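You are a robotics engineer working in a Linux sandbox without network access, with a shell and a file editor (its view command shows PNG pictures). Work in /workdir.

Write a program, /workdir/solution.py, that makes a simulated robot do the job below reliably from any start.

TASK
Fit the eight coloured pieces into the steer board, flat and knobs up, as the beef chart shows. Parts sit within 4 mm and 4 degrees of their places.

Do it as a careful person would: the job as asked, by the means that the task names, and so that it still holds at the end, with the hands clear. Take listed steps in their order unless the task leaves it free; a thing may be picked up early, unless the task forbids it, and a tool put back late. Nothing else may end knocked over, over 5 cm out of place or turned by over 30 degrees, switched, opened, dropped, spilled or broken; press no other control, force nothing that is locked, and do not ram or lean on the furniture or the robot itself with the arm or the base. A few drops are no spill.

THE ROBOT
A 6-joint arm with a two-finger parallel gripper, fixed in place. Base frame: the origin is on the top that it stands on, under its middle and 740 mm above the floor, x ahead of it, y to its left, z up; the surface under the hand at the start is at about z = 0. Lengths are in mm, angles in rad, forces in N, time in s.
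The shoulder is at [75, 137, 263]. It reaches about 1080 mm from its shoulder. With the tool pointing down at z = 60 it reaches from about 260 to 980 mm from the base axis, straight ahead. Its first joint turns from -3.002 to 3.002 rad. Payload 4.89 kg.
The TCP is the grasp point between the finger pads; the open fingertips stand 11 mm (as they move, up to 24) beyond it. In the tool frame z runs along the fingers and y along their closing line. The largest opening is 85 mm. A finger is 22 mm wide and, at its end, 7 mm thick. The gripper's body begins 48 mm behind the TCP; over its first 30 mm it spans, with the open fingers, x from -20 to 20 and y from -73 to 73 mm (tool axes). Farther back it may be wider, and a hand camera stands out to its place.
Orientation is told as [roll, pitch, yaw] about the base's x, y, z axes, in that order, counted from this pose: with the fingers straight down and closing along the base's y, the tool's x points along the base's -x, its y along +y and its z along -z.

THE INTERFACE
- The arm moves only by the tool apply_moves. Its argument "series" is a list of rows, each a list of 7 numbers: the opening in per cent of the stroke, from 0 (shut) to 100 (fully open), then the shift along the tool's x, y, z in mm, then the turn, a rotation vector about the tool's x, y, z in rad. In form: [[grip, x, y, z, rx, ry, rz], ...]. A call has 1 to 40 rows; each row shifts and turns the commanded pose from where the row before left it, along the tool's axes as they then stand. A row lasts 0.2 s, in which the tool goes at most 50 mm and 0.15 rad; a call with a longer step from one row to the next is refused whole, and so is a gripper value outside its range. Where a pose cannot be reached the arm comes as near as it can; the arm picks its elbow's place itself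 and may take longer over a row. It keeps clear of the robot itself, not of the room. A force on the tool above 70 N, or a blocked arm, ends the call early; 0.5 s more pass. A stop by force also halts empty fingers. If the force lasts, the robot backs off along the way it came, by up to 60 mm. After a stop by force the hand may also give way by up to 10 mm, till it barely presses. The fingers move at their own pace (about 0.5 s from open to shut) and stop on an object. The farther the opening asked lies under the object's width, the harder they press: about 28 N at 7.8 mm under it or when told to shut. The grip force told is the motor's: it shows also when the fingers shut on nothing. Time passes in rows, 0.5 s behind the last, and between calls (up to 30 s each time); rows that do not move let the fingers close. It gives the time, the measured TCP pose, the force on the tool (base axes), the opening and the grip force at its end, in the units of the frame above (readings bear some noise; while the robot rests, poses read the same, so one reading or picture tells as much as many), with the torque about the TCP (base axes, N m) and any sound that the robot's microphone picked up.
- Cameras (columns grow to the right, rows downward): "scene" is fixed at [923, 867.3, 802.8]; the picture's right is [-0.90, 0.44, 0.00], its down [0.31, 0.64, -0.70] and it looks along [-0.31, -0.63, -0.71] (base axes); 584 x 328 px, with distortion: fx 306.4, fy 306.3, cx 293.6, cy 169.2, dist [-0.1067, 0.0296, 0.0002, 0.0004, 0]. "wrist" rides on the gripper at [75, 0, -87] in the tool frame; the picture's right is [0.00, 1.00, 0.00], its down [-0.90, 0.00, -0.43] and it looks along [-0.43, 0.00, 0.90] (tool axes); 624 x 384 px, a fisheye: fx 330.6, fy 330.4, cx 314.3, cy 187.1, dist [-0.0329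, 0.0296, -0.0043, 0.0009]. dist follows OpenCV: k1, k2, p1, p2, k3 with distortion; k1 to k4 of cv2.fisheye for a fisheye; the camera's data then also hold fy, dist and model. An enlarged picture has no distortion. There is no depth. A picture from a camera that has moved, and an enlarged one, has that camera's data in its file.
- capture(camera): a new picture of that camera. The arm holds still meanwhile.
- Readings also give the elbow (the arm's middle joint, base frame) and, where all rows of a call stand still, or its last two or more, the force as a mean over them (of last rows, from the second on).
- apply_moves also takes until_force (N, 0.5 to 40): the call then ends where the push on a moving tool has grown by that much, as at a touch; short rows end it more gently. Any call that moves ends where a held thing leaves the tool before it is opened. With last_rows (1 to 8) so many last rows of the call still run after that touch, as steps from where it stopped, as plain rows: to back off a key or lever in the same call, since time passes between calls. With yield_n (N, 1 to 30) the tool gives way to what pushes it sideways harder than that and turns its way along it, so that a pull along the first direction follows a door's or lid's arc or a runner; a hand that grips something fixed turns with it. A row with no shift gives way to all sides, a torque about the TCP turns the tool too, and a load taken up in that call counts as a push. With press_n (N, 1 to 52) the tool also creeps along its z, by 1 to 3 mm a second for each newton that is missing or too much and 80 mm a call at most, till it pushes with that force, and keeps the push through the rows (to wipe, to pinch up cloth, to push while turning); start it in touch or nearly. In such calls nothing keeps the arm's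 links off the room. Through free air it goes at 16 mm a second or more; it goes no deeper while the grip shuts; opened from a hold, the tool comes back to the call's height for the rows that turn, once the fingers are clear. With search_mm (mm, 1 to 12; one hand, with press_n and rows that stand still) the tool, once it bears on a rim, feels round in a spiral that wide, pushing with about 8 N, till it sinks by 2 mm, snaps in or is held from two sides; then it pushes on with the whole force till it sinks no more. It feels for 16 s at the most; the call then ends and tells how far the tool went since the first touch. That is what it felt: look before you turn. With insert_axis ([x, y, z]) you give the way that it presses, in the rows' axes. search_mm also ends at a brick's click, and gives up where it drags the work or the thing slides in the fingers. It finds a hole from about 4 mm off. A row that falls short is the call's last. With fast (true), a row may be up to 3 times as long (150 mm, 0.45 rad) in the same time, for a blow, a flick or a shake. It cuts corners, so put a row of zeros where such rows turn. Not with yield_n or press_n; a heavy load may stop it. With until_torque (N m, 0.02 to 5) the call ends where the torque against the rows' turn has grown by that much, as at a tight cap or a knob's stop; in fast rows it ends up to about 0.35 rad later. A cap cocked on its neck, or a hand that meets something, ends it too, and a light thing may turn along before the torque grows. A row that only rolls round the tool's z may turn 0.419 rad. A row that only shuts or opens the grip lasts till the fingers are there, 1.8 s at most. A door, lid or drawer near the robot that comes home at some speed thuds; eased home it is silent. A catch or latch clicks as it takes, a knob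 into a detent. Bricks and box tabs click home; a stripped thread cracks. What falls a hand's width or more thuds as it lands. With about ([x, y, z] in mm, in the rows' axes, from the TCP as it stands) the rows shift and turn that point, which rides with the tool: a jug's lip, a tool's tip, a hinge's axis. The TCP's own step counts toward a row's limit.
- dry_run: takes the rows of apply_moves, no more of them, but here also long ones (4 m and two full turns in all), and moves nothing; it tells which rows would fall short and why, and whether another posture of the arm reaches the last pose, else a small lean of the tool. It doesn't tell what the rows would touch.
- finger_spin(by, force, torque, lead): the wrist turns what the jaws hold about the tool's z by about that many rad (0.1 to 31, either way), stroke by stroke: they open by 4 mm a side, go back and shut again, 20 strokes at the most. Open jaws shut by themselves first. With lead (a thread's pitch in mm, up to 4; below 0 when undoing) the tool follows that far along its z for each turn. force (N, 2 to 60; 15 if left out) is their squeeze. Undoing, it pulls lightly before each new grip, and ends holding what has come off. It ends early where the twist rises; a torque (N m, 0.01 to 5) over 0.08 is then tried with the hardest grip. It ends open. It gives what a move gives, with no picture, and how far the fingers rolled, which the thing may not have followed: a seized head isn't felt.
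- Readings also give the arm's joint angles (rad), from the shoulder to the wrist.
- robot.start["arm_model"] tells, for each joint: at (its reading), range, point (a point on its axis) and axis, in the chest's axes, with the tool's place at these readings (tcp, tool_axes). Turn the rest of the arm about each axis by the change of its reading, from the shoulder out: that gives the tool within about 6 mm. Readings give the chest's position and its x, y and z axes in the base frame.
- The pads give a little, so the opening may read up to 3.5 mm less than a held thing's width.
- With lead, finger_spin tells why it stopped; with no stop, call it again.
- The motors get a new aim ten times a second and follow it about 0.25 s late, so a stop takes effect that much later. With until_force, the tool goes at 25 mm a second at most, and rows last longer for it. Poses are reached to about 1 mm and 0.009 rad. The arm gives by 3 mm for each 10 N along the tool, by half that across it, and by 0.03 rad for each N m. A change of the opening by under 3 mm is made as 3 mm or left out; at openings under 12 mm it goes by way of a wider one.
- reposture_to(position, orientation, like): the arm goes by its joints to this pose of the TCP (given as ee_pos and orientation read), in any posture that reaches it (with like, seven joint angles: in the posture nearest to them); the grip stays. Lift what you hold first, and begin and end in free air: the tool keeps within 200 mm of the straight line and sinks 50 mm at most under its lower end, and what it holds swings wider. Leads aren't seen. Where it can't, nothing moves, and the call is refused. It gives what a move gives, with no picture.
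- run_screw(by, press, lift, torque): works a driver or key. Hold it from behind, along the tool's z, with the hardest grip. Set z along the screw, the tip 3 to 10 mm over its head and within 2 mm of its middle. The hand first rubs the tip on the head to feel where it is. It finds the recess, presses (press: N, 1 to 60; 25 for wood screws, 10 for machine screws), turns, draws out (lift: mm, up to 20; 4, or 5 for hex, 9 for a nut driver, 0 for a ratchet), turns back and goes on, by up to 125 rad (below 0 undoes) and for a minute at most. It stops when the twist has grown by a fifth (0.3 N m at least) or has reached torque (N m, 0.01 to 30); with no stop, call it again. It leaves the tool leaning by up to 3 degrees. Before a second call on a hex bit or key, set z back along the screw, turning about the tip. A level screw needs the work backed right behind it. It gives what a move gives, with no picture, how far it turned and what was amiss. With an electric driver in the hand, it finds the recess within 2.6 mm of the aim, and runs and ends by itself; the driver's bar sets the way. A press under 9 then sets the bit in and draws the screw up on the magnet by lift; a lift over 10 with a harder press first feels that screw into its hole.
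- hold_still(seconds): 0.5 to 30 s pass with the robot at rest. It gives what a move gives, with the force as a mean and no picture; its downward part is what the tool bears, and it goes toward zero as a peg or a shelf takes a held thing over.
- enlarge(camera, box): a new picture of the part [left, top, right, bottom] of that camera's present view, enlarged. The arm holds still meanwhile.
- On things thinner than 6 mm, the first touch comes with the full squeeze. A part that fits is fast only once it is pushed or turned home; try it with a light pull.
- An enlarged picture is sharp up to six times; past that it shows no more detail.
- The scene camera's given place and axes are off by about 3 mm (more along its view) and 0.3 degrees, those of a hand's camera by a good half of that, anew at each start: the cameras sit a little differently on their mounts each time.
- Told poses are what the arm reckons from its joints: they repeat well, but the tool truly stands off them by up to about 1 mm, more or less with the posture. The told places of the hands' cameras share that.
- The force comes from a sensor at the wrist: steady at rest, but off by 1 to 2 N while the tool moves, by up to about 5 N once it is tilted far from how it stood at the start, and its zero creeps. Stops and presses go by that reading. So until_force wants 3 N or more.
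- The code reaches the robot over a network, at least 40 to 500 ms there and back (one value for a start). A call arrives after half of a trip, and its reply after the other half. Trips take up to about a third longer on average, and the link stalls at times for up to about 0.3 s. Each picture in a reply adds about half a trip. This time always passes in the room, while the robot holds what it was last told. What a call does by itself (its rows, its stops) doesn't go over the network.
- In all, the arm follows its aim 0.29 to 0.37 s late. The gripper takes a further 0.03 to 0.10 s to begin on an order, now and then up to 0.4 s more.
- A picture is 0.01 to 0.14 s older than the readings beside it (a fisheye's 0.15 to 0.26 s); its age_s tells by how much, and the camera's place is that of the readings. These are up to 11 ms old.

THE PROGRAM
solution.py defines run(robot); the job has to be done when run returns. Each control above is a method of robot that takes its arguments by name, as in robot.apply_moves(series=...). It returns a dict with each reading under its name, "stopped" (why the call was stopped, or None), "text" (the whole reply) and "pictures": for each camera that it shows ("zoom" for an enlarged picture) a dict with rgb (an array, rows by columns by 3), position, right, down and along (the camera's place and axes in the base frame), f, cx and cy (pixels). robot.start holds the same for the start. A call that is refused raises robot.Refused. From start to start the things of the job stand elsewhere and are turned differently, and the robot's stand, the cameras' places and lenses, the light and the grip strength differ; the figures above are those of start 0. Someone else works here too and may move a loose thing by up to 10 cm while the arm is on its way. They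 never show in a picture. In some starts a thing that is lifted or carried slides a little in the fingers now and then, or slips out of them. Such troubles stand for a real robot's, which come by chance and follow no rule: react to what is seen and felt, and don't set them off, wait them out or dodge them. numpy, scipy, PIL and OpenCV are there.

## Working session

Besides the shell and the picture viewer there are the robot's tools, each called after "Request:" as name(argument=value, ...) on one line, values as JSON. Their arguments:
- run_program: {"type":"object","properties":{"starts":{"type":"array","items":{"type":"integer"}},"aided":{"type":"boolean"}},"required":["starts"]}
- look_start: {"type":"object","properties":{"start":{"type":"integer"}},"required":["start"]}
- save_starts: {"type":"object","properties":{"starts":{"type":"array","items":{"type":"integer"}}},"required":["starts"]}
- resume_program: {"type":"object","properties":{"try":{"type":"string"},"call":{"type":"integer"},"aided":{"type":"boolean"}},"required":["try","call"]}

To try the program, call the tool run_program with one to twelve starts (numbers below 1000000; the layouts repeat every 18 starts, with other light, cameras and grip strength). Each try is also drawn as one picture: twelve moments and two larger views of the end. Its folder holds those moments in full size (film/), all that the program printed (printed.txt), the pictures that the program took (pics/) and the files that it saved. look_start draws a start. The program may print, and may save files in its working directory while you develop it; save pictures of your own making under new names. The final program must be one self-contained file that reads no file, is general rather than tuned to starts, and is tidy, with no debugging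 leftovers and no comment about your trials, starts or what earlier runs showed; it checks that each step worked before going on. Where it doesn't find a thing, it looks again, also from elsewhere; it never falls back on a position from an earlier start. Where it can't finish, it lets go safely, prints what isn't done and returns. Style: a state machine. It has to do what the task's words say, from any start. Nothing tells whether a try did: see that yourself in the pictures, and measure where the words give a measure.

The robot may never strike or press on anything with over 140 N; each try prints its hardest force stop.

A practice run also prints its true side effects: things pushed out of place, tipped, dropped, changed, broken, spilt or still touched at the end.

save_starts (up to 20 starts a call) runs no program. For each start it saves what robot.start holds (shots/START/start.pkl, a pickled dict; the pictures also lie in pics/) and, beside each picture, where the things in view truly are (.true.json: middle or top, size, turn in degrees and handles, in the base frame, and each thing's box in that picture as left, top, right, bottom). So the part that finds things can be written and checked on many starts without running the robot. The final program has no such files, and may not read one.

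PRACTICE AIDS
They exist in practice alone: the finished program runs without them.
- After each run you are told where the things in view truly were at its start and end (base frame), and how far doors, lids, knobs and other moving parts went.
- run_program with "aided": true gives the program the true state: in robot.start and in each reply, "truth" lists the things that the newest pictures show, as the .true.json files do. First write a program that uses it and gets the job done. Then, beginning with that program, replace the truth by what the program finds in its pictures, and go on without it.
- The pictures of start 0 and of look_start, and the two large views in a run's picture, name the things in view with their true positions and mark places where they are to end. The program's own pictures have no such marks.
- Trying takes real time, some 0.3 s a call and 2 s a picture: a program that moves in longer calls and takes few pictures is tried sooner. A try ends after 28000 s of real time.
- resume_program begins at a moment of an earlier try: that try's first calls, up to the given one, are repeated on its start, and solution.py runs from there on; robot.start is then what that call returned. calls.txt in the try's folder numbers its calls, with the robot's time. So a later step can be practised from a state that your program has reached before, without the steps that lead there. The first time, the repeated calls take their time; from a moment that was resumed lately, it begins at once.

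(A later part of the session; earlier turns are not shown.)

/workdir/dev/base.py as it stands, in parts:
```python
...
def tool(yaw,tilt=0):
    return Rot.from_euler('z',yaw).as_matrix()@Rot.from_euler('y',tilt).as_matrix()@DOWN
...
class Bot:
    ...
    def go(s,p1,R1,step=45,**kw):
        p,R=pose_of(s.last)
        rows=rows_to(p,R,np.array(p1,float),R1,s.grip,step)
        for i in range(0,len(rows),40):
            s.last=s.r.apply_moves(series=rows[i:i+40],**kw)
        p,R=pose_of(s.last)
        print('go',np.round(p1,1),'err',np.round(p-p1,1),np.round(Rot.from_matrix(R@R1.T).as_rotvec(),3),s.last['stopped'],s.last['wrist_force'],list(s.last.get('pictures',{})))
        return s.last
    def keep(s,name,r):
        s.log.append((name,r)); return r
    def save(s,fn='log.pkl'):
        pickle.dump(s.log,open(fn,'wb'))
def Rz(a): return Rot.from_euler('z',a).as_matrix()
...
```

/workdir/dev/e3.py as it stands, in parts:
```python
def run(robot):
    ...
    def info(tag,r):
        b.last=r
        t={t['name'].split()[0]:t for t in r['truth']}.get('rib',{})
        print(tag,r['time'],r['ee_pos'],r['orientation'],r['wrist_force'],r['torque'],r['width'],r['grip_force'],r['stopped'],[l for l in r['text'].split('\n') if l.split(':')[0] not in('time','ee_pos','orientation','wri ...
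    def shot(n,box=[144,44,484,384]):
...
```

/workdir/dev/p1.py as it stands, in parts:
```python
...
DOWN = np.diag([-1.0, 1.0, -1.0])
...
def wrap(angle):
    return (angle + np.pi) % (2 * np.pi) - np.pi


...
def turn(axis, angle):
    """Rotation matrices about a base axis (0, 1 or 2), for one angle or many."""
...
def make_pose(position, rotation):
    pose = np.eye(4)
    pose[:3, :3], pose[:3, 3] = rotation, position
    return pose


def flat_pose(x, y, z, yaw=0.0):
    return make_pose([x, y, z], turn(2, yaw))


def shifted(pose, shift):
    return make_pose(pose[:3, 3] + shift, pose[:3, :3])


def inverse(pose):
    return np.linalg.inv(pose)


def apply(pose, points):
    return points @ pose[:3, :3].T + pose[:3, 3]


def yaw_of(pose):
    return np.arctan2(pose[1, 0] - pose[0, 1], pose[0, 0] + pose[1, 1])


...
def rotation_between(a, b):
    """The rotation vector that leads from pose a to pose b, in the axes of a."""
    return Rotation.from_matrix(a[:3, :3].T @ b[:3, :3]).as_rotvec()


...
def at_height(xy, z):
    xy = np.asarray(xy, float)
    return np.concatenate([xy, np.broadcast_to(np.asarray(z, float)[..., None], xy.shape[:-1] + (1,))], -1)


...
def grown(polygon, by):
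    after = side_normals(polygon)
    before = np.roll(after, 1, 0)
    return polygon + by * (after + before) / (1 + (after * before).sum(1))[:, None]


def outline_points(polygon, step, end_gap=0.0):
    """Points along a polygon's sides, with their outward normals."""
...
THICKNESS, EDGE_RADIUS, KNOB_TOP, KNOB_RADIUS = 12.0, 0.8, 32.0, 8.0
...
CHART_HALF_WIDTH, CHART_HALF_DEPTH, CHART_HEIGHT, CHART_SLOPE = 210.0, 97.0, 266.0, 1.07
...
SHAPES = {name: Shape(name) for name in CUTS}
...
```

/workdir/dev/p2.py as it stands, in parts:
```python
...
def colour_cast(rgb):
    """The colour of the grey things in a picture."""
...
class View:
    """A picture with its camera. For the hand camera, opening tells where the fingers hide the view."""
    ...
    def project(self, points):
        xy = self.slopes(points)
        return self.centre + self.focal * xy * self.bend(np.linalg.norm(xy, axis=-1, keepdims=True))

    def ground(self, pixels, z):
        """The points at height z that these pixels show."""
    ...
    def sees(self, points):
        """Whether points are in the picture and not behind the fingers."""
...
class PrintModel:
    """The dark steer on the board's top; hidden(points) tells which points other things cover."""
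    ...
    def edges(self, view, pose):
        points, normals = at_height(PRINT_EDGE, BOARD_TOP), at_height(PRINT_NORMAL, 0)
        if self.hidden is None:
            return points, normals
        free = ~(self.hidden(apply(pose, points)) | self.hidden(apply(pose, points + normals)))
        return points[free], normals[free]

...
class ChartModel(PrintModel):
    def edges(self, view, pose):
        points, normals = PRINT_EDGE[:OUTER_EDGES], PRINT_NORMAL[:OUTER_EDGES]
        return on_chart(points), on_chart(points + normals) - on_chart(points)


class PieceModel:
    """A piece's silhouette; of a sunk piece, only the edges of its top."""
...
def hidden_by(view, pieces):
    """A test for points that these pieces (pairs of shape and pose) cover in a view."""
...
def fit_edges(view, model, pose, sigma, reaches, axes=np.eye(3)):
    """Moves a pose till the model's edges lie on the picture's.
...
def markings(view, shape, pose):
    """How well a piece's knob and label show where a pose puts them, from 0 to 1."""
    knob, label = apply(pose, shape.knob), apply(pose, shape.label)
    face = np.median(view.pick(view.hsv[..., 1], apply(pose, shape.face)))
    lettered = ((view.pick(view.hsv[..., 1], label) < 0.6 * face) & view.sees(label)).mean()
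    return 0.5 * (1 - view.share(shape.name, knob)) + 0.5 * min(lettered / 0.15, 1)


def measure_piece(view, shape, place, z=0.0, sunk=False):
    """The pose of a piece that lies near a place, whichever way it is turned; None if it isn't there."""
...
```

View /workdir/pics/m.png

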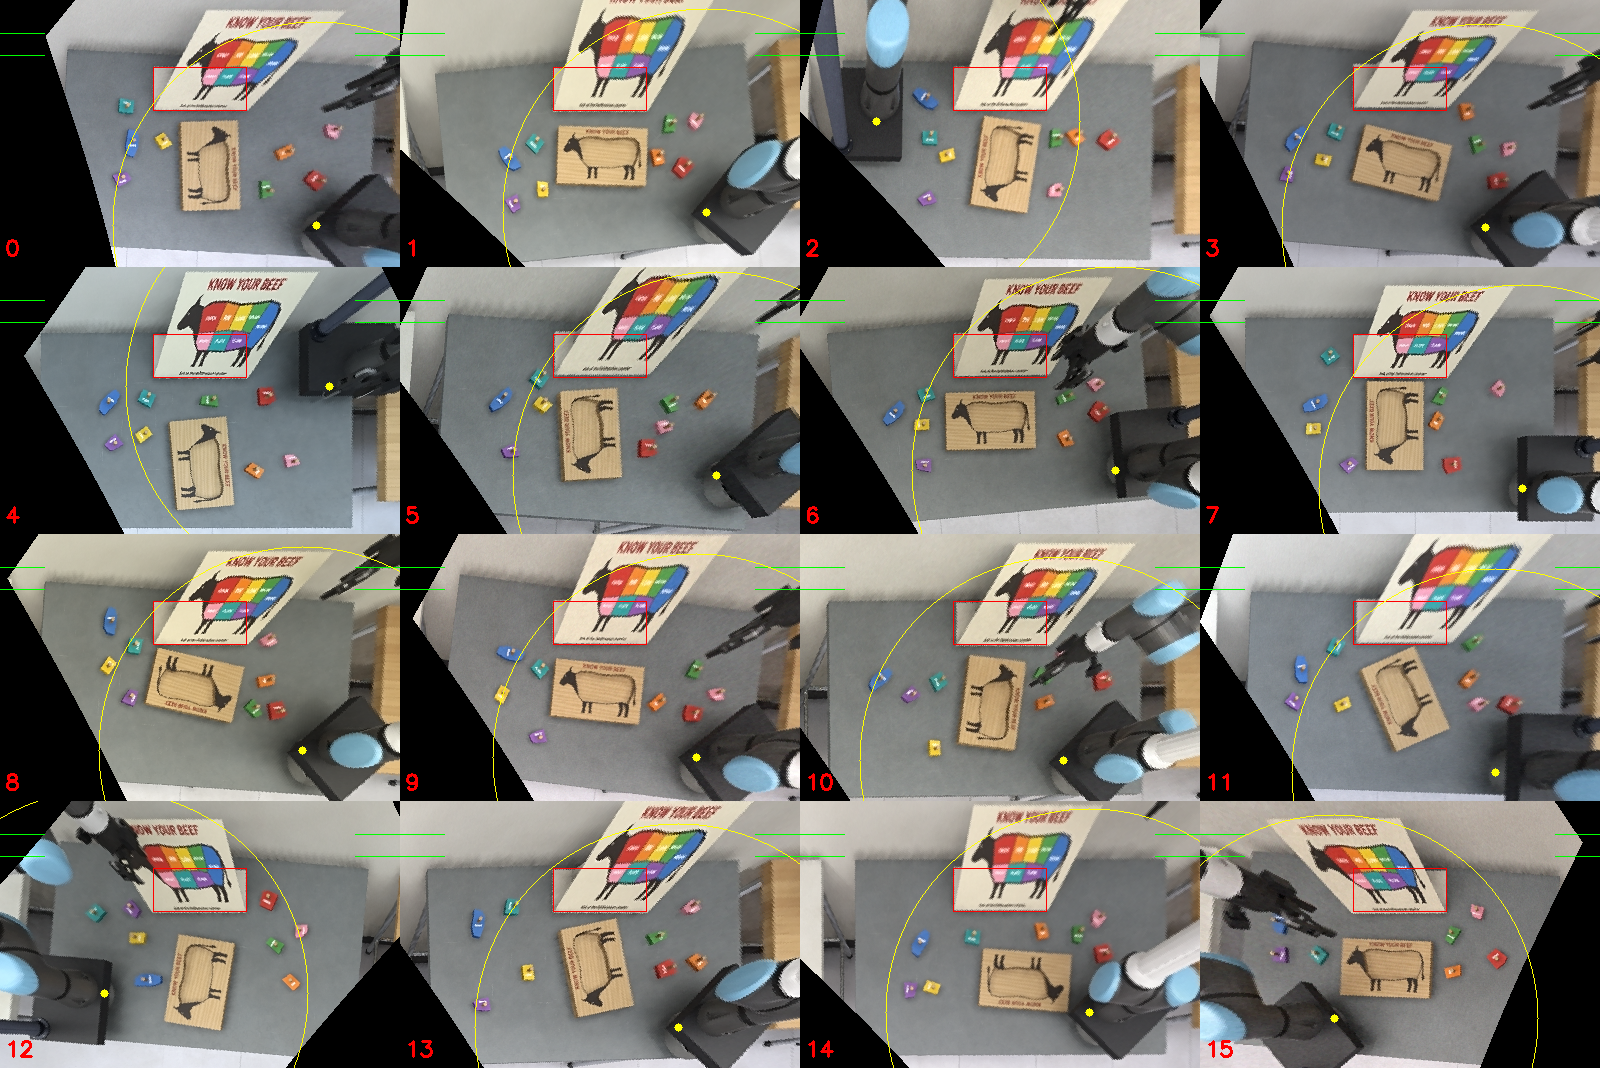

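```bash
cd /workdir; cat > dev/p3.py <<'EOF'


# --------------------------------------------------------------------------- the arm and what it must miss

AXIS_X, SHOULDER_Z, UPPER_ARM, FOREARM, WRIST_SIDE, WRIST_LINK, TOOL_LENGTH = 60, 263, 425, 392, 134, 100, 242
JOINT_RANGE = np.array([(-2.9, 2.9), (-1.6, 1.93), (0.14, 2.82), (-1.1, 4.7), (0.3, 2.85), (-3.0, 3.0)])
STAND = np.array([(-135, -222, -50), (150, 127, 101)], float)     # the plate under the robot
MAST = np.array([-95.0, -180.0])
FINGERTIP = 23.5        # from the TCP to the tips of nearly shut fingers
CLUTTER = 34.0          # loose pieces reach up to here

# Balls (x, y, z, radius) that cover the hand, in the tool's frame.
HAND_BALLS = np.array([(0, 0, z, 43) for z in (-262, -225, -190, -155, -125)] + [
    (0, 0, -92, 40), (84, 0, -105, 31), (55, 0, -118, 20), (0, 40, -62, 26), (0, -40, -62, 26), (0, 0, -62, 26),
    (0, 38, -32, 21), (0, -38, -32, 21)], float)
FINGER_BALLS = np.array([(0, y, z, 14) for y in (-21, 21) for z in (-6, 13)], float)


def tool_pose(position, yaw, tilt):
    return make_pose(position, turn(2, yaw) @ turn(1, tilt) @ DOWN)


def solve_arm(poses):
    """Joint angles for tool poses (n x 4 x 4), whether they exist, and balls that cover the arm."""
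    wrist = poses[:, :3, 3] - TOOL_LENGTH * poses[:, :3, 2] - (AXIS_X, 0, SHOULDER_Z)
    span = np.maximum(np.hypot(wrist[:, 0], wrist[:, 1]), WRIST_SIDE + 1e-3)
    swing = np.arctan2(wrist[:, 1], wrist[:, 0]) - np.arcsin(WRIST_SIDE / span)
    m = turn(2, -swing) @ poses[:, :3, :3] @ DOWN
    pitch, side, roll = np.arctan2(m[:, 0, 2], m[:, 2, 2]), np.arcsin(-m[:, 1, 2]), np.arctan2(m[:, 1, 0], m[:, 1, 1])
    out = np.sqrt(span**2 - WRIST_SIDE**2) - WRIST_LINK * np.cos(pitch)
    up = wrist[:, 2] + WRIST_LINK * np.sin(pitch)
    elbow = np.arccos(np.clip((out**2 + up**2 - UPPER_ARM**2 - FOREARM**2) / (2 * UPPER_ARM * FOREARM), -1, 1))
    lift = np.arctan2(out, up) - np.arctan2(FOREARM * np.sin(elbow), UPPER_ARM + FOREARM * np.cos(elbow))
    joints = np.c_[swing, lift, elbow, lift + elbow - pitch, np.pi / 2 - side, -roll]
    valid = ((joints > JOINT_RANGE[:, 0]) & (joints < JOINT_RANGE[:, 1])).all(1) & (span > WRIST_SIDE + 15)

    def link(angle):
        return np.c_[np.sin(angle), np.zeros_like(angle), np.cos(angle)]

    upper, fore, aside = UPPER_ARM * link(lift), FOREARM * link(lift + elbow), np.array([0, 1.0, 0])
    balls = [(upper * t + 138 * aside, 57) for t in np.linspace(0, 1, 8)]
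    balls += [(upper + y * aside, 58) for y in (10, 75)]
    balls += [(upper + fore * t + 7 * aside, 42) for t in np.linspace(0.15, 0.9, 8)]
    balls += [(upper + fore + y * aside, 43) for y in (-12, 36, 85, 134)]
    balls += [(upper + fore + WRIST_SIDE * aside + 50 * link(pitch + np.pi / 2), 43)]
    centres = np.stack([c for c, _ in balls], 1) @ turn(2, swing).transpose(0, 2, 1) + (AXIS_X, 0, SHOULDER_Z)
    return joints, valid, centres, np.array([r for _, r in balls], float)


def carried_balls(shape, in_hand):
    """Balls that cover a held piece, in the tool's frame."""
    points = apply(in_hand, at_height(outline_points(grown(shape.outline, -6), 25)[0], THICKNESS / 2))
    return np.c_[points, np.full(len(points), 10.0)]


class Room:
    """What the arm has to keep clear of: the chart, the wall behind it, the table's clutter, and itself."""

    def __init__(self):
        self.chart = None

    def clearance(self, poses, load=np.zeros((0, 4))):
        """For each tool pose: the least gap to the chart and wall, and the least gap to all else."""
        joints, valid, arm, arm_radii = solve_arm(poses)
        local = np.r_[HAND_BALLS, FINGER_BALLS, load]
        hand = local[:, :3] @ poses[:, :3, :3].transpose(0, 2, 1) + poses[:, None, :3, 3]
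        balls, radii = np.concatenate([arm, hand], 1), np.r_[arm_radii, local[:, 3]]
        solid = len(arm_radii) + len(HAND_BALLS)
        outer, outer_radii = balls[:, 14:], radii[14:]
        beyond = np.maximum(STAND[0] - outer, outer - STAND[1])
        column = np.hypot(np.hypot(outer[..., 0] - AXIS_X, outer[..., 1]), np.maximum(outer[..., 2] - SHOULDER_Z, 0))
        to_upper_arm = np.linalg.norm(balls[:, 20:, None] - arm[:, None, :7], axis=-1).min(-1) - arm_radii[0]
        to_forearm = np.linalg.norm(hand[:, 5:, None] - arm[:, None, 10:19], axis=-1).min(-1) - arm_radii[10]
        rest = np.min([
            (balls[:, :solid, 2] - radii[:solid]).min(1) - CLUTTER + 12,
            (np.linalg.norm(np.maximum(beyond, 0), axis=-1) + np.minimum(beyond.max(-1), 0) - outer_radii).min(1),
            (column - 65 - outer_radii).min(1),
            (np.linalg.norm(balls[..., :2] - MAST, axis=-1) - 28 - radii)[:, 3:].min(1),
            (to_upper_arm - radii[20:]).min(1),
            (to_forearm - local[5:, 3]).min(1)], 0)
        return self.chart_gap(balls, radii), np.where(valid, rest, -1e3), joints

    def chart_gap(self, balls, radii):
        if self.chart is None:
            return (balls[:, 10:, 2] - radii[10:]).min(1) - CHART_HEIGHT
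        x, y, z = np.moveaxis(apply(inverse(self.chart), balls), -1, 0)
        face = z * np.cos(CHART_SLOPE) - (y + CHART_HALF_DEPTH) * np.sin(CHART_SLOPE)
        section = np.maximum(face, z - CHART_HEIGHT)
        end = np.abs(x) - CHART_HALF_WIDTH
        chart = np.hypot(np.maximum(section, 0), np.maximum(end, 0)) + np.minimum(np.maximum(section, end), 0)
        wall = 150 - 0.08 * np.abs(x) - y
        wall[:, :10] += 60
        return (np.minimum(chart, wall) - radii).min(1)


def to_polar(pose):
    """A tool pose as bearing, range, height, yaw, tilt and lean; the yaw is wound as the wrist is."""
    x, y, z = pose[:3, 3] - (AXIS_X, 0, 0)
    yaw, tilt, lean = Rotation.from_matrix(pose[:3, :3] @ DOWN).as_euler("ZYX")
    joints = solve_arm(pose[None])[0][0]
    wound = joints[0] - joints[5]
    return np.array([np.arctan2(y, x), np.hypot(x, y), z, wound + wrap(yaw - wound), tilt, lean])


def from_polar(polar):
    bearing, distance, z, yaw, tilt, lean = polar.reshape(-1, 6).T
    poses = np.tile(np.eye(4), (len(z), 1, 1))
    poses[:, :3, 3] = np.c_[AXIS_X + distance * np.cos(bearing), distance * np.sin(bearing), z]
    poses[:, :3, :3] = turn(2, yaw) @ turn(1, tilt) @ turn(0, lean) @ DOWN
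    return poses


def polar_length(a, b):
    """About how far the hand travels between polar poses, with turns counted as lengths."""
    scale = np.ones(np.broadcast(a, b).shape) * (1, 1, 1, 150, 330, 330)
    scale[..., 0] = np.maximum(a[..., 1], b[..., 1])
    return np.linalg.norm((b - a) * scale, axis=-1)


class Router:
    """Finds clear ways for the hand, no lower than their lower end."""

    def __init__(self, room):
        self.room = room
        self.random = np.random.default_rng(0)

    def clear(self, a, b, load, margins, samples):
        """For pairs of polar poses: whether the way between them keeps the margins."""
        a, b = np.broadcast_arrays(np.atleast_2d(a), np.atleast_2d(b))
        steps = a[:, None] + np.linspace(0, 1, samples)[:, None] * (b - a)[:, None]
        chart, rest, joints = self.room.clearance(from_polar(steps), load)
        jumps = np.abs(np.diff(joints[:, 5].reshape(len(a), samples))).max(1) > 2
        return ((chart >= margins[0]) & (rest >= margins[1])).reshape(len(a), samples).all(1) & ~jumps

    def routes(self, start, goal, load):
        """Yields lists of polar poses that lead from start to goal, short ones first."""
        a, b = to_polar(start), to_polar(goal)
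        chart, rest, _ = self.room.clearance(np.array([start, goal]), load)
        for wanted in (35, 18):
            margins = min(wanted, chart.min() - 3), min(wanted / 2, rest.min() - 3)
            if self.clear(a, b, load, margins, 60)[0]:
                yield [a, b]
            for way in self.detours(a, b, load, margins):
                if self.clear(way[:-1], way[1:], load, margins, 60).all():
                    yield way

    def detours(self, a, b, load, margins):
        count, floor = 240, min(a[2], b[2])
        spread = self.random.uniform(0.1, 1, (count, 1)) * (0.5, 220, 200, 1.3, 0.4, 0)
        vias = a + self.random.uniform(0, 1, (count, 6)) * (b - a) + self.random.normal(size=(count, 6)) * spread
        vias[:, 2] = floor + np.abs(vias[:, 2] - floor) * self.random.integers(0, 2, count)
        vias = vias[self.clear(vias, vias, load, margins, 2)]
        if not len(vias):
            return
        cost = polar_length(a, vias) + polar_length(vias, b) + (vias[:, 2] - floor) * (4 if len(load) else 0)
        vias = vias[np.argsort(cost)]
        first, last = self.clear(a, vias, load, margins, 14), self.clear(vias, b, load, margins, 14)
        for via in vias[first & last][:4]:
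            yield [a, via, b]
        pairs = np.array([(u, v) for u in vias[first][:12] for v in vias[last][:12]])
        if len(pairs):
            for u, v in pairs[self.clear(pairs[:, 0], pairs[:, 1], load, margins, 14)][:3]:
                yield [a, u, v, b]


# --------------------------------------------------------------------------- grips

CARRY = 56.0            # height of a carried piece's underside: just over the knobs of the fitted ones
STAND_OFF = 70.0        # the hand looks at a piece from this far back along its fingers


def knob_grip(yaw, tilt):
    """A tool pose in a piece's frame: pads on the knob's head, fingertips just over the piece's face."""
    contact, lowest = 27.5, THICKNESS + 2.5
    across = 4.0 * tilt
    depth = (contact - lowest - (11 - abs(across)) * abs(np.sin(tilt))) / np.cos(tilt)
    pose = tool_pose([0, 0, contact], yaw, tilt)
    return shifted(pose, pose[:3, :3] @ [across, 0, depth - FINGERTIP])


def backed_off(pose, by):
    return shifted(pose, -by * pose[:3, 2])


GRIP_TILTS = np.radians([-30, -20, -10, 0, 10, 20, 28, 35, 42, 48, 54])
GRIP_ANGLES = np.array([(yaw, tilt) for tilt in GRIP_TILTS for yaw in np.radians(np.arange(0, 360, 5))])
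GRIPS = np.array([knob_grip(*angles) for angles in GRIP_ANGLES])


def grip_costs(room, shape, pose):
    """How awkward each of the GRIPS is for a piece at this pose; infinite where it can't be had."""
    tools = pose @ GRIPS
    backed, lifted = tools.copy(), tools.copy()
    backed[:, :3, 3] -= STAND_OFF * tools[:, :3, 2]
    lifted[:, 2, 3] += CARRY - pose[2, 3]
    chart, rest, joints = (np.array(r) for r in zip(*(room.clearance(t) for t in (tools, backed, lifted))))
    chart, rest = chart.min(0), rest.min(0)
    spin = np.abs(joints[..., 5]).max(0)
    elbow = joints[..., 2]
    cost = (np.maximum(45 - chart, 0) / 15)**2 + (np.maximum(35 - rest, 0) / 15)**2
    cost += (np.maximum(spin - 2.5, 0) / 0.4)**2 + (np.maximum(0.5 - elbow.min(0), 0) / 0.25)**2
    cost += (np.maximum(elbow.max(0) - 2.6, 0) / 0.15)**2 + 0.1 * spin
    wound = np.ptp(joints[..., 5], axis=0) > 2
    return np.where((chart > 8) & (rest > 3) & ~wound, cost, np.inf)
EOF
cat > dev/t_plan.py <<'EOF'
exec(open('dev/p1.py').read()+open('dev/p2.py').read()+open('dev/p3.py').read())
import pickle,time
LY=pickle.load(open('dev/layouts.pkl','rb'))
for s,uv in [(15,(122,141)),(17,(97,175)),(2,(103,312)),(12,(126,81))]:
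    p=pickle.load(open(f'shots/{s}/start.pkl','rb'))['pictures']['scene']; print('mast',View(p,np.ones(3)).ground(uv,105).round(),end='')
print()
for s in range(18):
    T,b,c=LY[s]
    P=lambda n: flat_pose(*T[n]['centre'][:2],0,np.radians(T[n]['yaw']))
    room=Room(); room.chart=P('beef') if 'beef' in T else c
    line=[]
    for n,sh in SHAPES.items():
        bb=(sh.outline.min(0)+sh.outline.max(0))/2
        pp=P(n)@flat_pose(*-bb,0); tg=P('steer')@flat_pose(*sh.home,10)
        a=grip_costs(room,sh,pp); bcost=grip_costs(room,sh,tg)
        tl=GRIP_ANGLES[:,1]; tot=a+bcost+(tl/.5)**2; tot[(tl>.5)|(tl<-.2)]=np.inf
        if tot.min()>2.5:
            i=(a+(tl/.5)**2).argmin(); ch,rs,j=room.clearance((pp@GRIPS[i])[None])
            line.append(f"{n}: both {tot.min():.1f} pick {a[i]:.1f} n{np.isfinite(a).sum()} t{np.degrees(tl[i]):.0f} ch{ch[0]:.0f} rs{rs[0]:.0f} el{j[0,2]:.2f} place {bcost.min():.1f}")
    print(s,' | '.join(line))
EOF
time python3 dev/t_plan.py
```

```text
mast [ -92. -192.  105.]mast [ -70. -201.  105.]mast [ -91. -166.  105.]mast [ -78. -178.  105.]
0 
1 
2 chuck: both 3.7 pick 0.9 n60 t-30 ch70 rs25 el0.34 place 0.0
3 chuck: both 4.5 pick 2.7 n66 t35 ch286 rs12 el2.68 place 0.0
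4 
5 round: both inf pick 1.4 n47 t-30 ch101 rs25 el0.26 place 0.0
6 round: both 4.1 pick 1.0 n58 t-30 ch129 rs25 el0.32 place 0.0
7 plate: both inf pick inf n0 t-30 ch80 rs-1000 el0.00 place 0.0
8 round: both inf pick 8.5 n2 t42 ch10 rs20 el0.26 place 0.0
9 
10 
11 
12 
13 
14 
15 loin: both 5.9 pick 1.1 n116 t35 ch337 rs21 el2.66 place 0.0
16 
17 
real	0m15.065s
user	0m13.163s
sys	0m1.972s
```

```bash
cd /workdir; cat > dev/t.py <<'EOF'
exec(open('dev/p1.py').read()+open('dev/p2.py').read()+open('dev/p3.py').read())
import pickle
LY=pickle.load(open('dev/layouts.pkl','rb'))
JOINT_RANGE[2,0]=0.08
for s,n in [(7,'plate'),(8,'round'),(0,'plate'),(13,'plate'),(11,'plate')]:
    T,b,c=LY[s]; sh=SHAPES[n]
    P=lambda n: flat_pose(*T[n]['centre'][:2],0,np.radians(T[n]['yaw']))
    room=Room(); room.chart=P('beef') if 'beef' in T else shifted(c,[-7,0,0])
    bb=(sh.outline.min(0)+sh.outline.max(0))/2; pp=P(n)@flat_pose(*-bb,0)
    A=np.array([(y,t) for t in np.radians(np.arange(-30,62,2)) for y in np.radians(np.arange(0,360,3))])
    G=np.array([knob_grip(*a) for a in A])
    ch,rs,j=room.clearance(pp@G); ok=rs>0; i=np.where(ok,ch,-1e3).argmax()
    print(s,n,'knob',apply(inverse(room.chart),pp[:3,3]).round(),'r',np.hypot(pp[0,3]-60,pp[1,3]).round(),'grip: best chart gap',ch[i].round(),ok.sum(),np.degrees(A[i]),j[i].round(2))
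    best=[]
    R=np.array([tool_pose([0,0,0],y,t) for y,t in A])
    for pt in apply(pp,at_height(grown(sh.outline,-9),12)):
        tools=R.copy(); tip=np.stack([np.where(A[:,1]>0,-11,11)*np.minimum(abs(A[:,1])*20,1),0*A[:,0],0*A[:,0]+24],-1)
        tools[:,:3,3]=pt-(R[:,:3,:3]@tip[...,None])[...,0]
        ch,rs,j=room.clearance(tools); ok=rs>0; i=np.where(ok,ch,-1e3).argmax()
        print('    drag at',apply(inverse(room.chart),pt).round(),ch[i].round(),ok.sum(),np.degrees(A[i]),j[i].round(2))
    c0=room.chart
    for d in [(0,20),(0,45),(45,0),(100,0),(200,0),(250,0)]:
        room.chart=c0@flat_pose(*d,0); ch,rs,j=room.clearance(pp@G); print('   chart moved',d,np.where(rs>0,ch,-1e3).max().round(),end='')
    print()
EOF
time python3 dev/t.py
```

```text
7 plate knob [-325.   -1.    0.] r 1054.0 grip: best chart gap 9.0 103 [267.  48.] [-0.68  1.69  0.11  2.61  1.8  -2.93]
    drag at [-328.  -34.   12.] 35.0 236 [114.  44.] [-0.62  1.66  0.12  2.47  1.93 -2.75]
    drag at [-290.   -7.   12.] 4.0 392 [315. -28.] [-0.75  1.54  0.22  2.24  1.59  0.03]
    drag at [-317.   23.   12.] -11.0 75 [123.  52.] [-0.7   1.72  0.08  2.69  1.8  -2.96]
    drag at [-325.   18.   12.] -14.0 57 [126.  54.] [-0.7   1.72  0.12  2.76  1.76 -3.  ]
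    drag at [-352.   -6.   12.] -36.0 19 [150.  50.] [-0.76  1.69  0.13  2.68  1.39  2.99]
   chart moved (0, 20) 26.0   chart moved (0, 45) 28.0   chart moved (45, 0) 9.0   chart moved (100, 0) 9.0   chart moved (200, 0) 42.0   chart moved (250, 0) 78.0
8 round knob [-408.   -1.    0.] r 1041.0 grip: best chart gap 17.0 204 [117.  48.] [ 0.23  1.69  0.1   2.55  1.94 -2.78]
    drag at [-395.   53.   12.] -37.0 74 [174.  50.] [ 0.14  1.68  0.15  2.69  1.76 -2.98]
    drag at [-411.   57.   12.] -84.0 11 [198.  52.] [0.06 1.72 0.09 2.7  1.37 2.98]
    drag at [-424.   23.   12.] -52.0 44 [198.  46.] [0.1  1.65 0.17 2.61 1.42 2.99]
    drag at [-428.  -18.   12.] 24.0 157 [168.  50.] [ 0.25  1.71  0.09  2.61  1.92 -2.83]
    drag at [-418.  -40.   12.] 55.0 314 [159.  44.] [ 0.28  1.67  0.09  2.41  2.   -2.64]
    drag at [-399.  -45.   12.] 69.0 544 [150.  46.] [ 0.3   1.61  0.22  2.44  2.13 -2.49]
    drag at [-388.   22.   12.] 8.0 241 [159.  48.] [ 0.21  1.68  0.12  2.54  1.99 -2.73]
   chart moved (0, 20) 34.0   chart moved (0, 45) 56.0   chart moved (45, 0) 20.0   chart moved (100, 0) 53.0   chart moved (200, 0) 78.0   chart moved (250, 0) 74.0
0 plate knob [-336.  -88.    0.] r 1007.0 grip: best chart gap 73.0 611 [108.  46.] [ 0.29  1.67  0.08  2.33  2.16 -2.44]
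    drag at [-310.  -67.   12.] 47.0 734 [141.  58.] [ 0.31  1.72  0.11  2.56  2.36 -2.47]
    drag at [-356.  -58.   12.] 67.0 227 [162.  48.] [ 0.24  1.67  0.13  2.56  1.97 -2.75]
    drag at [-359.  -99.   12.] 92.0 406 [156.  42.] [ 0.28  1.63  0.14  2.37  2.02 -2.58]
    drag at [-350. -101.   12.] 88.0 520 [150.  56.] [ 0.33  1.72  0.11  2.6   2.25 -2.57]
    drag at [-314. -104.   12.] 72.0 1016 [135.  56.] [ 0.35  1.7   0.11  2.37  2.42 -2.26]
   chart moved (0, 20) 82.0   chart moved (0, 45) 96.0   chart moved (45, 0) 108.0   chart moved (100, 0) 117.0   chart moved (200, 0) 172.0   chart moved (250, 0) 173.0
13 plate knob [-400.  -87.    0.] r 914.0 grip: best chart gap 158.0 2924 [339.  44.] [ 0.19  1.5   0.28  1.82  2.34 -1.62]
    drag at [-421.  -61.   12.] 152.0 1680 [114.  58.] [ 0.22  1.67  0.14  2.1   2.55 -1.93]
    drag at [-430. -107.   12.] 190.0 2285 [111.  60.] [ 0.28  1.64  0.17  1.96  2.61 -1.74]
    drag at [-389. -109.   12.] 154.0 3537 [99. 58.] [ 0.25  1.61  0.13  1.59  2.58 -1.39]
    drag at [-387. -100.   12.] 150.0 3469 [99. 56.] [ 0.24  1.6   0.15  1.63  2.54 -1.42]
    drag at [-384.  -64.   12.] 144.0 3009 [102.  56.] [ 0.2   1.62  0.13  1.76  2.55 -1.58]
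   chart moved (0, 20) 161.0   chart moved (0, 45) 167.0   chart moved (45, 0) 176.0   chart moved (100, 0) 177.0   chart moved (200, 0) 173.0   chart moved (250, 0) 169.0
11 plate knob [-312. -114.    0.] r 931.0 grip: best chart gap 78.0 2274 [300.   2.] [-0.76  1.47  0.17  1.66  1.54  2.31]
    drag at [-300. -145.   12.] 100.0 3326 [207.   4.] [-0.75  1.3   0.53  1.85  1.51  1.92]
    drag at [-278. -104.   12.] 59.0 3165 [210.   2.] [-0.79  1.35  0.42  1.78  1.54  1.83]
    drag at [-315.  -89.   12.] 74.0 1644 [72. 60.] [-0.54  1.67  0.17  2.21  2.58 -2.  ]
    drag at [-320.  -97.   12.] 80.0 1649 [72. 60.] [-0.53  1.67  0.17  2.19  2.58 -1.98]
    drag at [-334. -130.   12.] 104.0 1882 [72. 60.] [-0.49  1.63  0.23  2.16  2.59 -1.91]
   chart moved (0, 20) 94.0   chart moved (0, 45) 109.0   chart moved (45, 0) 120.0   chart moved (100, 0) 172.0   chart moved (200, 0) 204.0   chart moved (250, 0) 203.0
real	0m8.871s
user	0m8.016s
sys	0m1.005s
```

```bash
cd /workdir; cat > dev/e4.py <<'EOF'
def run(robot):
    b=Bot(robot)
    T={t['name'].split()[0]:t for t in robot.start['truth']}
    def shot(n,box=[144,24,484,364]):
        r=b.keep(n,robot.enlarge(camera="wrist",box=box)); r["reading"]=b.last
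    c=np.array(T['rib']['centre']); y=np.radians(T['rib']['yaw'])
    k=c+Rz(y)@[-0.6,5.2,0]
    b.grip=45
    yaw=-0.6
    b.go([k[0],k[1],300],tool(yaw))
    b.go([k[0],k[1],108],tool(yaw)); shot('pre')
    b.go([k[0],k[1],38.5],tool(yaw))
    b.grip=0
    b.last=robot.apply_moves(series=[[0,0,0,0,0,0,0]]); shot('grip')
    b.go([k[0],k[1],90],tool(yaw))
    c=np.array(T['steer']['centre']); yb=np.radians(T['steer']['yaw'])
    k=c+Rz(yb)@[0,15,0]; R=tool(yaw+yb-y)
    b.go([k[0],k[1],90],R)
    b.go([k[0],k[1],63],R); shot((0,0,0,0))
    b.last=robot.hold_still(seconds=2); shot((0,0,0,0))
    for d in [(.3,0,0,0)]*5+[(-.3,0,0,0)]*5+[(0,.5,0,0)]*3+[(0,-.5,0,0)]*3+[(0,0,0,.006)]*2+[(0,0,0,-.006)]*2+[(0,0,4,0)]*3+[(0,0,-12,0),(0,0,12,0),(0,0,-12,0),(0,0,-12,0),(0,0,12,0),(3,0,0,0),(-3,0,0,0),(0,3,0,0),(0,-3,0,0)]:
        b.last=robot.apply_moves(series=[[0,*d[:3],0,0,d[3]]]); shot(d)
    b.last=robot.apply_moves(series=[[0,0,0,20,0,0,0]],until_force=4); shot((0,0,20,0))
    b.last=robot.apply_moves(series=[[35,0,0,0,0,0,0]])
    b.save()
EOF
cat dev/base.py dev/e4.py > solution.py
```

```text
(no output)
```

Request:
run_program(starts=[17], aided=true)

```text
start 17: the program ran to its end; ended at 53 s after 79 calls; force stops 0; side effects: none; picture: runs/008_start17/film.png
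truly, at the start (base frame, mm): steer board middle [456.0, 34.0, 10.0], turned -46.0 degrees; chuck piece middle [636.0, -357.0, 16.0], turned -165.0 degrees; rib piece middle [686.0, -178.0, 16.0], turned -96.0 degrees; loin piece middle [188.0, 182.0, 16.0], turned 65.0 degrees; sirloin piece middle [836.0, 77.0, 16.0], turned 75.0 degrees; round piece middle [329.0, 463.0, 16.0], turned 57.0 degrees; flank piece middle [83.0, 376.0, 16.0], turned 159.0 degrees; plate piece middle [314.0, 297.0, 16.0], turned 156.0 degrees; brisket piece middle [473.0, -305.0, 16.0], turned 17.0 degrees
truly, at the end (base frame, mm): steer board middle [456.0, 34.0, 10.0], turned -46.0 degrees; chuck piece middle [636.0, -357.0, 16.0], turned -165.0 degrees; rib piece middle [465.0, 40.0, 26.0], turned -45.0 degrees; loin piece middle [188.0, 182.0, 16.0], turned 65.0 degrees; sirloin piece middle [836.0, 77.0, 16.0], turned 75.0 degrees; round piece middle [329.0, 463.0, 16.0], turned 57.0 degrees; flank piece middle [83.0, 376.0, 16.0], turned 159.0 degrees; plate piece middle [314.0, 297.0, 16.0], turned 156.0 degrees; brisket piece middle [473.0, -305.0, 16.0], turned 17.0 degrees; beef chart middle [604.0, 258.0, 133.0], turned -47.0 degrees
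go [ 691.2 -177.9  300. ] err [ 0.2 -0.3 -0.2] [-0.003  0.004  0.001] None [-0.7, 0.3, 0.1] []
go [ 691.2 -177.9  108. ] err [ 1.2  0.4 -0.1] [-0.001 -0.004  0.003] None [-0.4, 0.3, 0.5] []
go [ 691.2 -177.9   38.5] err [-0.3 -0.2  0.1] [ 0.001 -0.003 -0.007] None [0.1, 0.0, 0.3] []
go [ 691.2 -177.9   90. ] err [ 0.2 -1.3  0.3] [ 0.002 -0.001  0.003] None [-0.3, 0.1, -0.6] []
go [466.8  44.4  90. ] err [0.3 1.  0.8] [ 0.001  0.004 -0.003] None [0.2, 0.2, -0.4] []
go [466.8  44.4  63. ] err [ 0.6 -0.1  0. ] [ 0.003 -0.004  0.005] None [0.0, 0.4, 0.2] []
```

```bash
cd /workdir; cat > dev/t.py <<'EOF'
exec(open('dev/p1.py').read()+open('dev/p2.py').read())
import pickle,time
L=pickle.load(open('runs/008_start17/log.pkl','rb'))
cast=colour_cast(pickle.load(open('shots/17/start.pkl','rb'))['pictures']['wrist']['rgb'])
sh=SHAPES['rib']
def cam(v): return make_pose(v.origin,v.axes.T)
def told(r): return make_pose(r['ee_pos'],Rotation.from_euler('xyz',r['orientation']).as_matrix()@DOWN)
def draw(v,items,fn):
    im=np.clip(v.rgb,0,255).astype(np.uint8)[:,:,::-1].copy(); im=cv2.resize(im,None,fx=1.5,fy=1.5)
    for m,P in items:
        p,n=m.edges(v,P); p=apply(P,p); s=v.sees(p)
        for q,k in zip(v.project(p),s): cv2.circle(im,tuple(np.clip((q+.5)*1.5-.5,-9999,9999).round().astype(int).tolist()),1,(0,255,0) if k else (0,0,255),-1)
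    return im
v=View(L[0][1]['pictures']['zoom'],cast,38); t0=time.time(); f=measure_piece(v,sh,np.array([686,-178.,0])); print('pre',f.pose[:3,3].round(2),np.degrees(yaw_of(f.pose)),f.share,f.count,f.spread.round(3),markings(v,sh,f.pose),time.time()-t0)
i1=draw(v,[(PieceModel(v,sh,f.pose),f.pose)],'')
v=View(L[1][1]['pictures']['zoom'],cast,16); f=fit_edges(v,PieceModel(v,sh,f.pose),f.pose,[3,3,2,.005,.005,.05],[4,2,1,.7]);print('grip',f.pose[:3,3].round(2),np.degrees(yaw_of(f.pose)),f.share,f.count,f.spread.round(3))
inc=inverse(cam(v))@f.pose
B=flat_pose(456,34,0,np.radians(-46)); ref=None
for d,r in L[2:]:
    v=View(r['pictures']['zoom'],cast,16); C=cam(v)
    P=C@inc; f=fit_edges(v,PieceModel(v,sh,P),P,[2,2,2,.02,.02,.05],[3,1.5,1,.7])
    g=fit_edges(v,PrintModel(hidden_by(v,[(sh,f.pose,0)])),B,[3,3,3,.01,.01,.02],[4,2,1,.7])
    rel=inverse(g.pose)@f.pose; T=told(r['reading']); Pk=C@inc
    if ref is None:
        ref=(rel,T,Pk,g.pose); print(f.share,f.count,f.spread.round(3),g.share,g.count,g.spread.round(3)); i2=draw(v,[(PieceModel(v,sh,P),f.pose),(PrintModel(hidden_by(v,[(sh,f.pose,0)])),g.pose)],''); Ra=T[:3,:3]; print('rel',rel[:3,3].round(2),Rotation.from_matrix(rel[:3,:3]).as_rotvec().round(4),'inhand change',(inverse(inc)@inverse(C)@f.pose)[:3,3].round(2))
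    vis=Ra.T@ref[3][:3,:3]@(rel[:3,3]-ref[0][:3,3])
    print(str(d).ljust(20),'vision',vis.round(2),round(-(yaw_of(rel)-yaw_of(ref[0]))*1e3,1),'\t camtold',(Ra.T@(Pk-ref[2])[:3,3]).round(2),round(-(yaw_of(Pk)-yaw_of(ref[2]))*1e3,1),'\t ee',(Ra.T@(T-ref[1])[:3,3]).round(1),round(rotation_between(ref[1],T)[2]*1e3))
print('floor',rel[:3,3].round(2),r['reading']['wrist_force'],r['reading']['stopped'])
cv2.imwrite('pics/m.png',np.hstack([i1,i2]))
EOF
time python3 dev/t.py
```

```text
pre [ 690.89 -177.83   -1.61] -95.61055917572712 1.0 193 [0.07  0.064 0.199 0.005 0.005 0.002] 1.0 0.11023330688476562
grip [ 6.9076e+02 -1.7700e+02 -4.0000e-01] -95.35868952861205 1.0 104 [0.051 0.067 0.145 0.005 0.003 0.002]
1.0 104 [0.113 0.07  0.235 0.011 0.01  0.003] 0.6717557251908397 176 [0.028 0.055 0.168 0.002 0.002 0.001]
rel [ 0.4  15.94 23.59] [ 0.0047 -0.003   0.0243] inhand change [-0.    0.01 -0.1 ]
(0, 0, 0, 0)         vision [0. 0. 0.] -0.0 	 camtold [0. 0. 0.] -0.0 	 ee [0. 0. 0.] 0
(0, 0, 0, 0)         vision [ 0.4   0.05 -0.16] 0.1 	 camtold [ 0.18  0.04 -0.05] 0.3 	 ee [ 0.4  0.  -0.2] 0
(0.3, 0, 0, 0)       vision [ 0.43  0.06 -0.17] 0.0 	 camtold [ 0.19  0.04 -0.05] 0.3 	 ee [ 0.4  0.  -0.2] 0
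(0.3, 0, 0, 0)       vision [ 0.41  0.05 -0.18] 0.2 	 camtold [ 0.18  0.04 -0.05] 0.3 	 ee [ 0.4  0.  -0.2] 0
(0.3, 0, 0, 0)       vision [ 1.38  0.18 -0.11] -0.6 	 camtold [ 1.06  0.36 -0.29] 0.3 	 ee [ 1.2  0.  -0.3] 0
(0.3, 0, 0, 0)       vision [ 1.37  0.19 -0.08] -0.3 	 camtold [ 1.06  0.36 -0.29] 0.3 	 ee [ 1.2  0.  -0.3] 0
(0.3, 0, 0, 0)       vision [ 1.38  0.2  -0.08] -0.3 	 camtold [ 1.07  0.36 -0.28] 0.3 	 ee [ 1.2  0.  -0.3] 0
(-0.3, 0, 0, 0)      vision [ 1.37  0.19 -0.1 ] -0.3 	 camtold [ 1.05  0.37 -0.29] 0.3 	 ee [ 1.2  0.  -0.3] 0
(-0.3, 0, 0, 0)      vision [ 1.39  0.19 -0.08] -1.0 	 camtold [ 1.07  0.36 -0.28] 0.3 	 ee [ 1.2  0.  -0.3] 0
(-0.3, 0, 0, 0)      vision [ 1.37  0.18 -0.11] -0.2 	 camtold [ 1.06  0.36 -0.29] 0.3 	 ee [ 1.2  0.  -0.3] 0
(-0.3, 0, 0, 0)      vision [0.37 0.06 0.03] -0.5 	 camtold [-0.19  0.14 -0.27] 0.0 	 ee [ 0.4 -0.2 -0.1] 0
(-0.3, 0, 0, 0)      vision [0.39 0.07 0.06] -0.5 	 camtold [-0.2   0.14 -0.27] 0.0 	 ee [ 0.4 -0.2 -0.1] 0
(0, 0.5, 0, 0)       vision [0.39 0.05 0.04] -0.4 	 camtold [-0.21  0.14 -0.27] 0.0 	 ee [ 0.4 -0.2 -0.1] 0
(0, 0.5, 0, 0)       vision [0.21 1.06 0.19] -0.5 	 camtold [-0.12  1.11  0.15] 0.2 	 ee [ 0.   0.9 -0.1] 0
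(0, 0.5, 0, 0)       vision [0.23 1.04 0.15] -0.3 	 camtold [-0.12  1.1   0.15] 0.2 	 ee [ 0.1  0.9 -0.1] 0
(0, -0.5, 0, 0)      vision [0.22 1.05 0.15] -0.6 	 camtold [-0.12  1.1   0.15] 0.2 	 ee [ 0.1  0.9 -0.1] 0
(0, -0.5, 0, 0)      vision [0.22 1.05 0.15] -1.0 	 camtold [-0.12  1.1   0.15] 0.2 	 ee [ 0.1  0.9 -0.1] 0
(0, -0.5, 0, 0)      vision [0.35 0.01 0.25] -0.9 	 camtold [0.27 0.27 0.12] 0.1 	 ee [ 0.3 -0.1 -0. ] 0
(0, 0, 0, 0.006)     vision [0.35 0.05 0.37] 8.0 	 camtold [0.   0.17 0.42] 9.0 	 ee [ 0.3 -0.1  0.1] 9
(0, 0, 0, 0.006)     vision [0.35 0.03 0.38] 13.5 	 camtold [0.06 0.08 0.42] 17.6 	 ee [ 0.3 -0.1  0.2] 18
(0, 0, 0, -0.006)    vision [ 0.31  0.04 -0.42] 7.8 	 camtold [ 0.04  0.06 -0.27] 9.0 	 ee [ 0.2 -0.1 -0.6] 9
(0, 0, 0, -0.006)    vision [ 0.28  0.03 -0.3 ] -1.1 	 camtold [ 0.    0.01 -0.5 ] -0.1 	 ee [ 0.1 -0.2 -0.6] 0
(0, 0, 4, 0)         vision [0.34 0.03 4.22] -0.8 	 camtold [0.03 0.1  4.02] 0.3 	 ee [ 0.2 -0.3  4. ] 0
(0, 0, 4, 0)         vision [ 0.2  -0.09  8.26] -0.4 	 camtold [-0.16  0.01  8.01] 0.3 	 ee [ 0.1 -0.2  8.1] 0
(0, 0, 4, 0)         vision [ 0.17 -0.12 11.82] -0.5 	 camtold [-0.08 -0.19 11.72] 0.1 	 ee [ 0.  -0.2 11.8] 0
(0, 0, -12, 0)       vision [ 0.35 -0.03 -0.35] -0.8 	 camtold [-0.12 -0.18 -0.57] 0.4 	 ee [ 0.5 -0.2 -0.4] 0
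(0, 0, 12, 0)        vision [ 0.5   0.   11.98] -0.7 	 camtold [ 0.28  0.15 12.33] 0.0 	 ee [ 0.5  0.1 12.1] 0
(0, 0, -12, 0)       vision [0.58 0.12 0.06] -1.4 	 camtold [ 0.5   0.29 -0.07] 0.3 	 ee [ 0.5  0.  -0. ] 0
(0, 0, -12, 0)       vision [  0.61   0.22 -11.78] -2.2 	 camtold [  0.35   0.17 -11.83] 0.0 	 ee [  0.4   0.1 -12. ] 0
(0, 0, 12, 0)        vision [ 0.89 -0.05  0.02] -1.6 	 camtold [0.64 0.19 0.08] 0.1 	 ee [ 0.8 -0.1 -0.1] 0
(3, 0, 0, 0)         vision [3.08 0.3  0.04] -1.6 	 camtold [2.69 0.13 0.1 ] 0.2 	 ee [ 3.  0. -0.] 0
(-3, 0, 0, 0)        vision [ 0.31 -0.19  0.09] -1.5 	 camtold [-0.16 -0.24 -0.01] 0.1 	 ee [ 0.2 -0.4 -0.2] 0
(0, 3, 0, 0)         vision [0.81 3.37 0.3 ] -1.8 	 camtold [0.33 3.36 0.12] 0.0 	 ee [0.7 3.2 0.2] 0
(0, -3, 0, 0)        vision [0.25 0.02 0.37] -0.9 	 camtold [ 0.06 -0.04  0.38] 0.5 	 ee [ 0.3 -0.2  0.1] 0
(0, 0, 20, 0)        vision [ 0.59  0.12 14.44] -0.4 	 camtold [ 0.2   0.32 14.61] 0.2 	 ee [ 0.4 -0.  14.8] 0
floor [ 0.05 15.64  9.14] [0.2, 0.2, 0.9] stopped in row 1: the force on the tool changed by as much as was asked; the commanded pose now lies on the row's line, as far along as the tool got
real	0m2.804s
user	0m2.675s
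sys	0m0.172s
```

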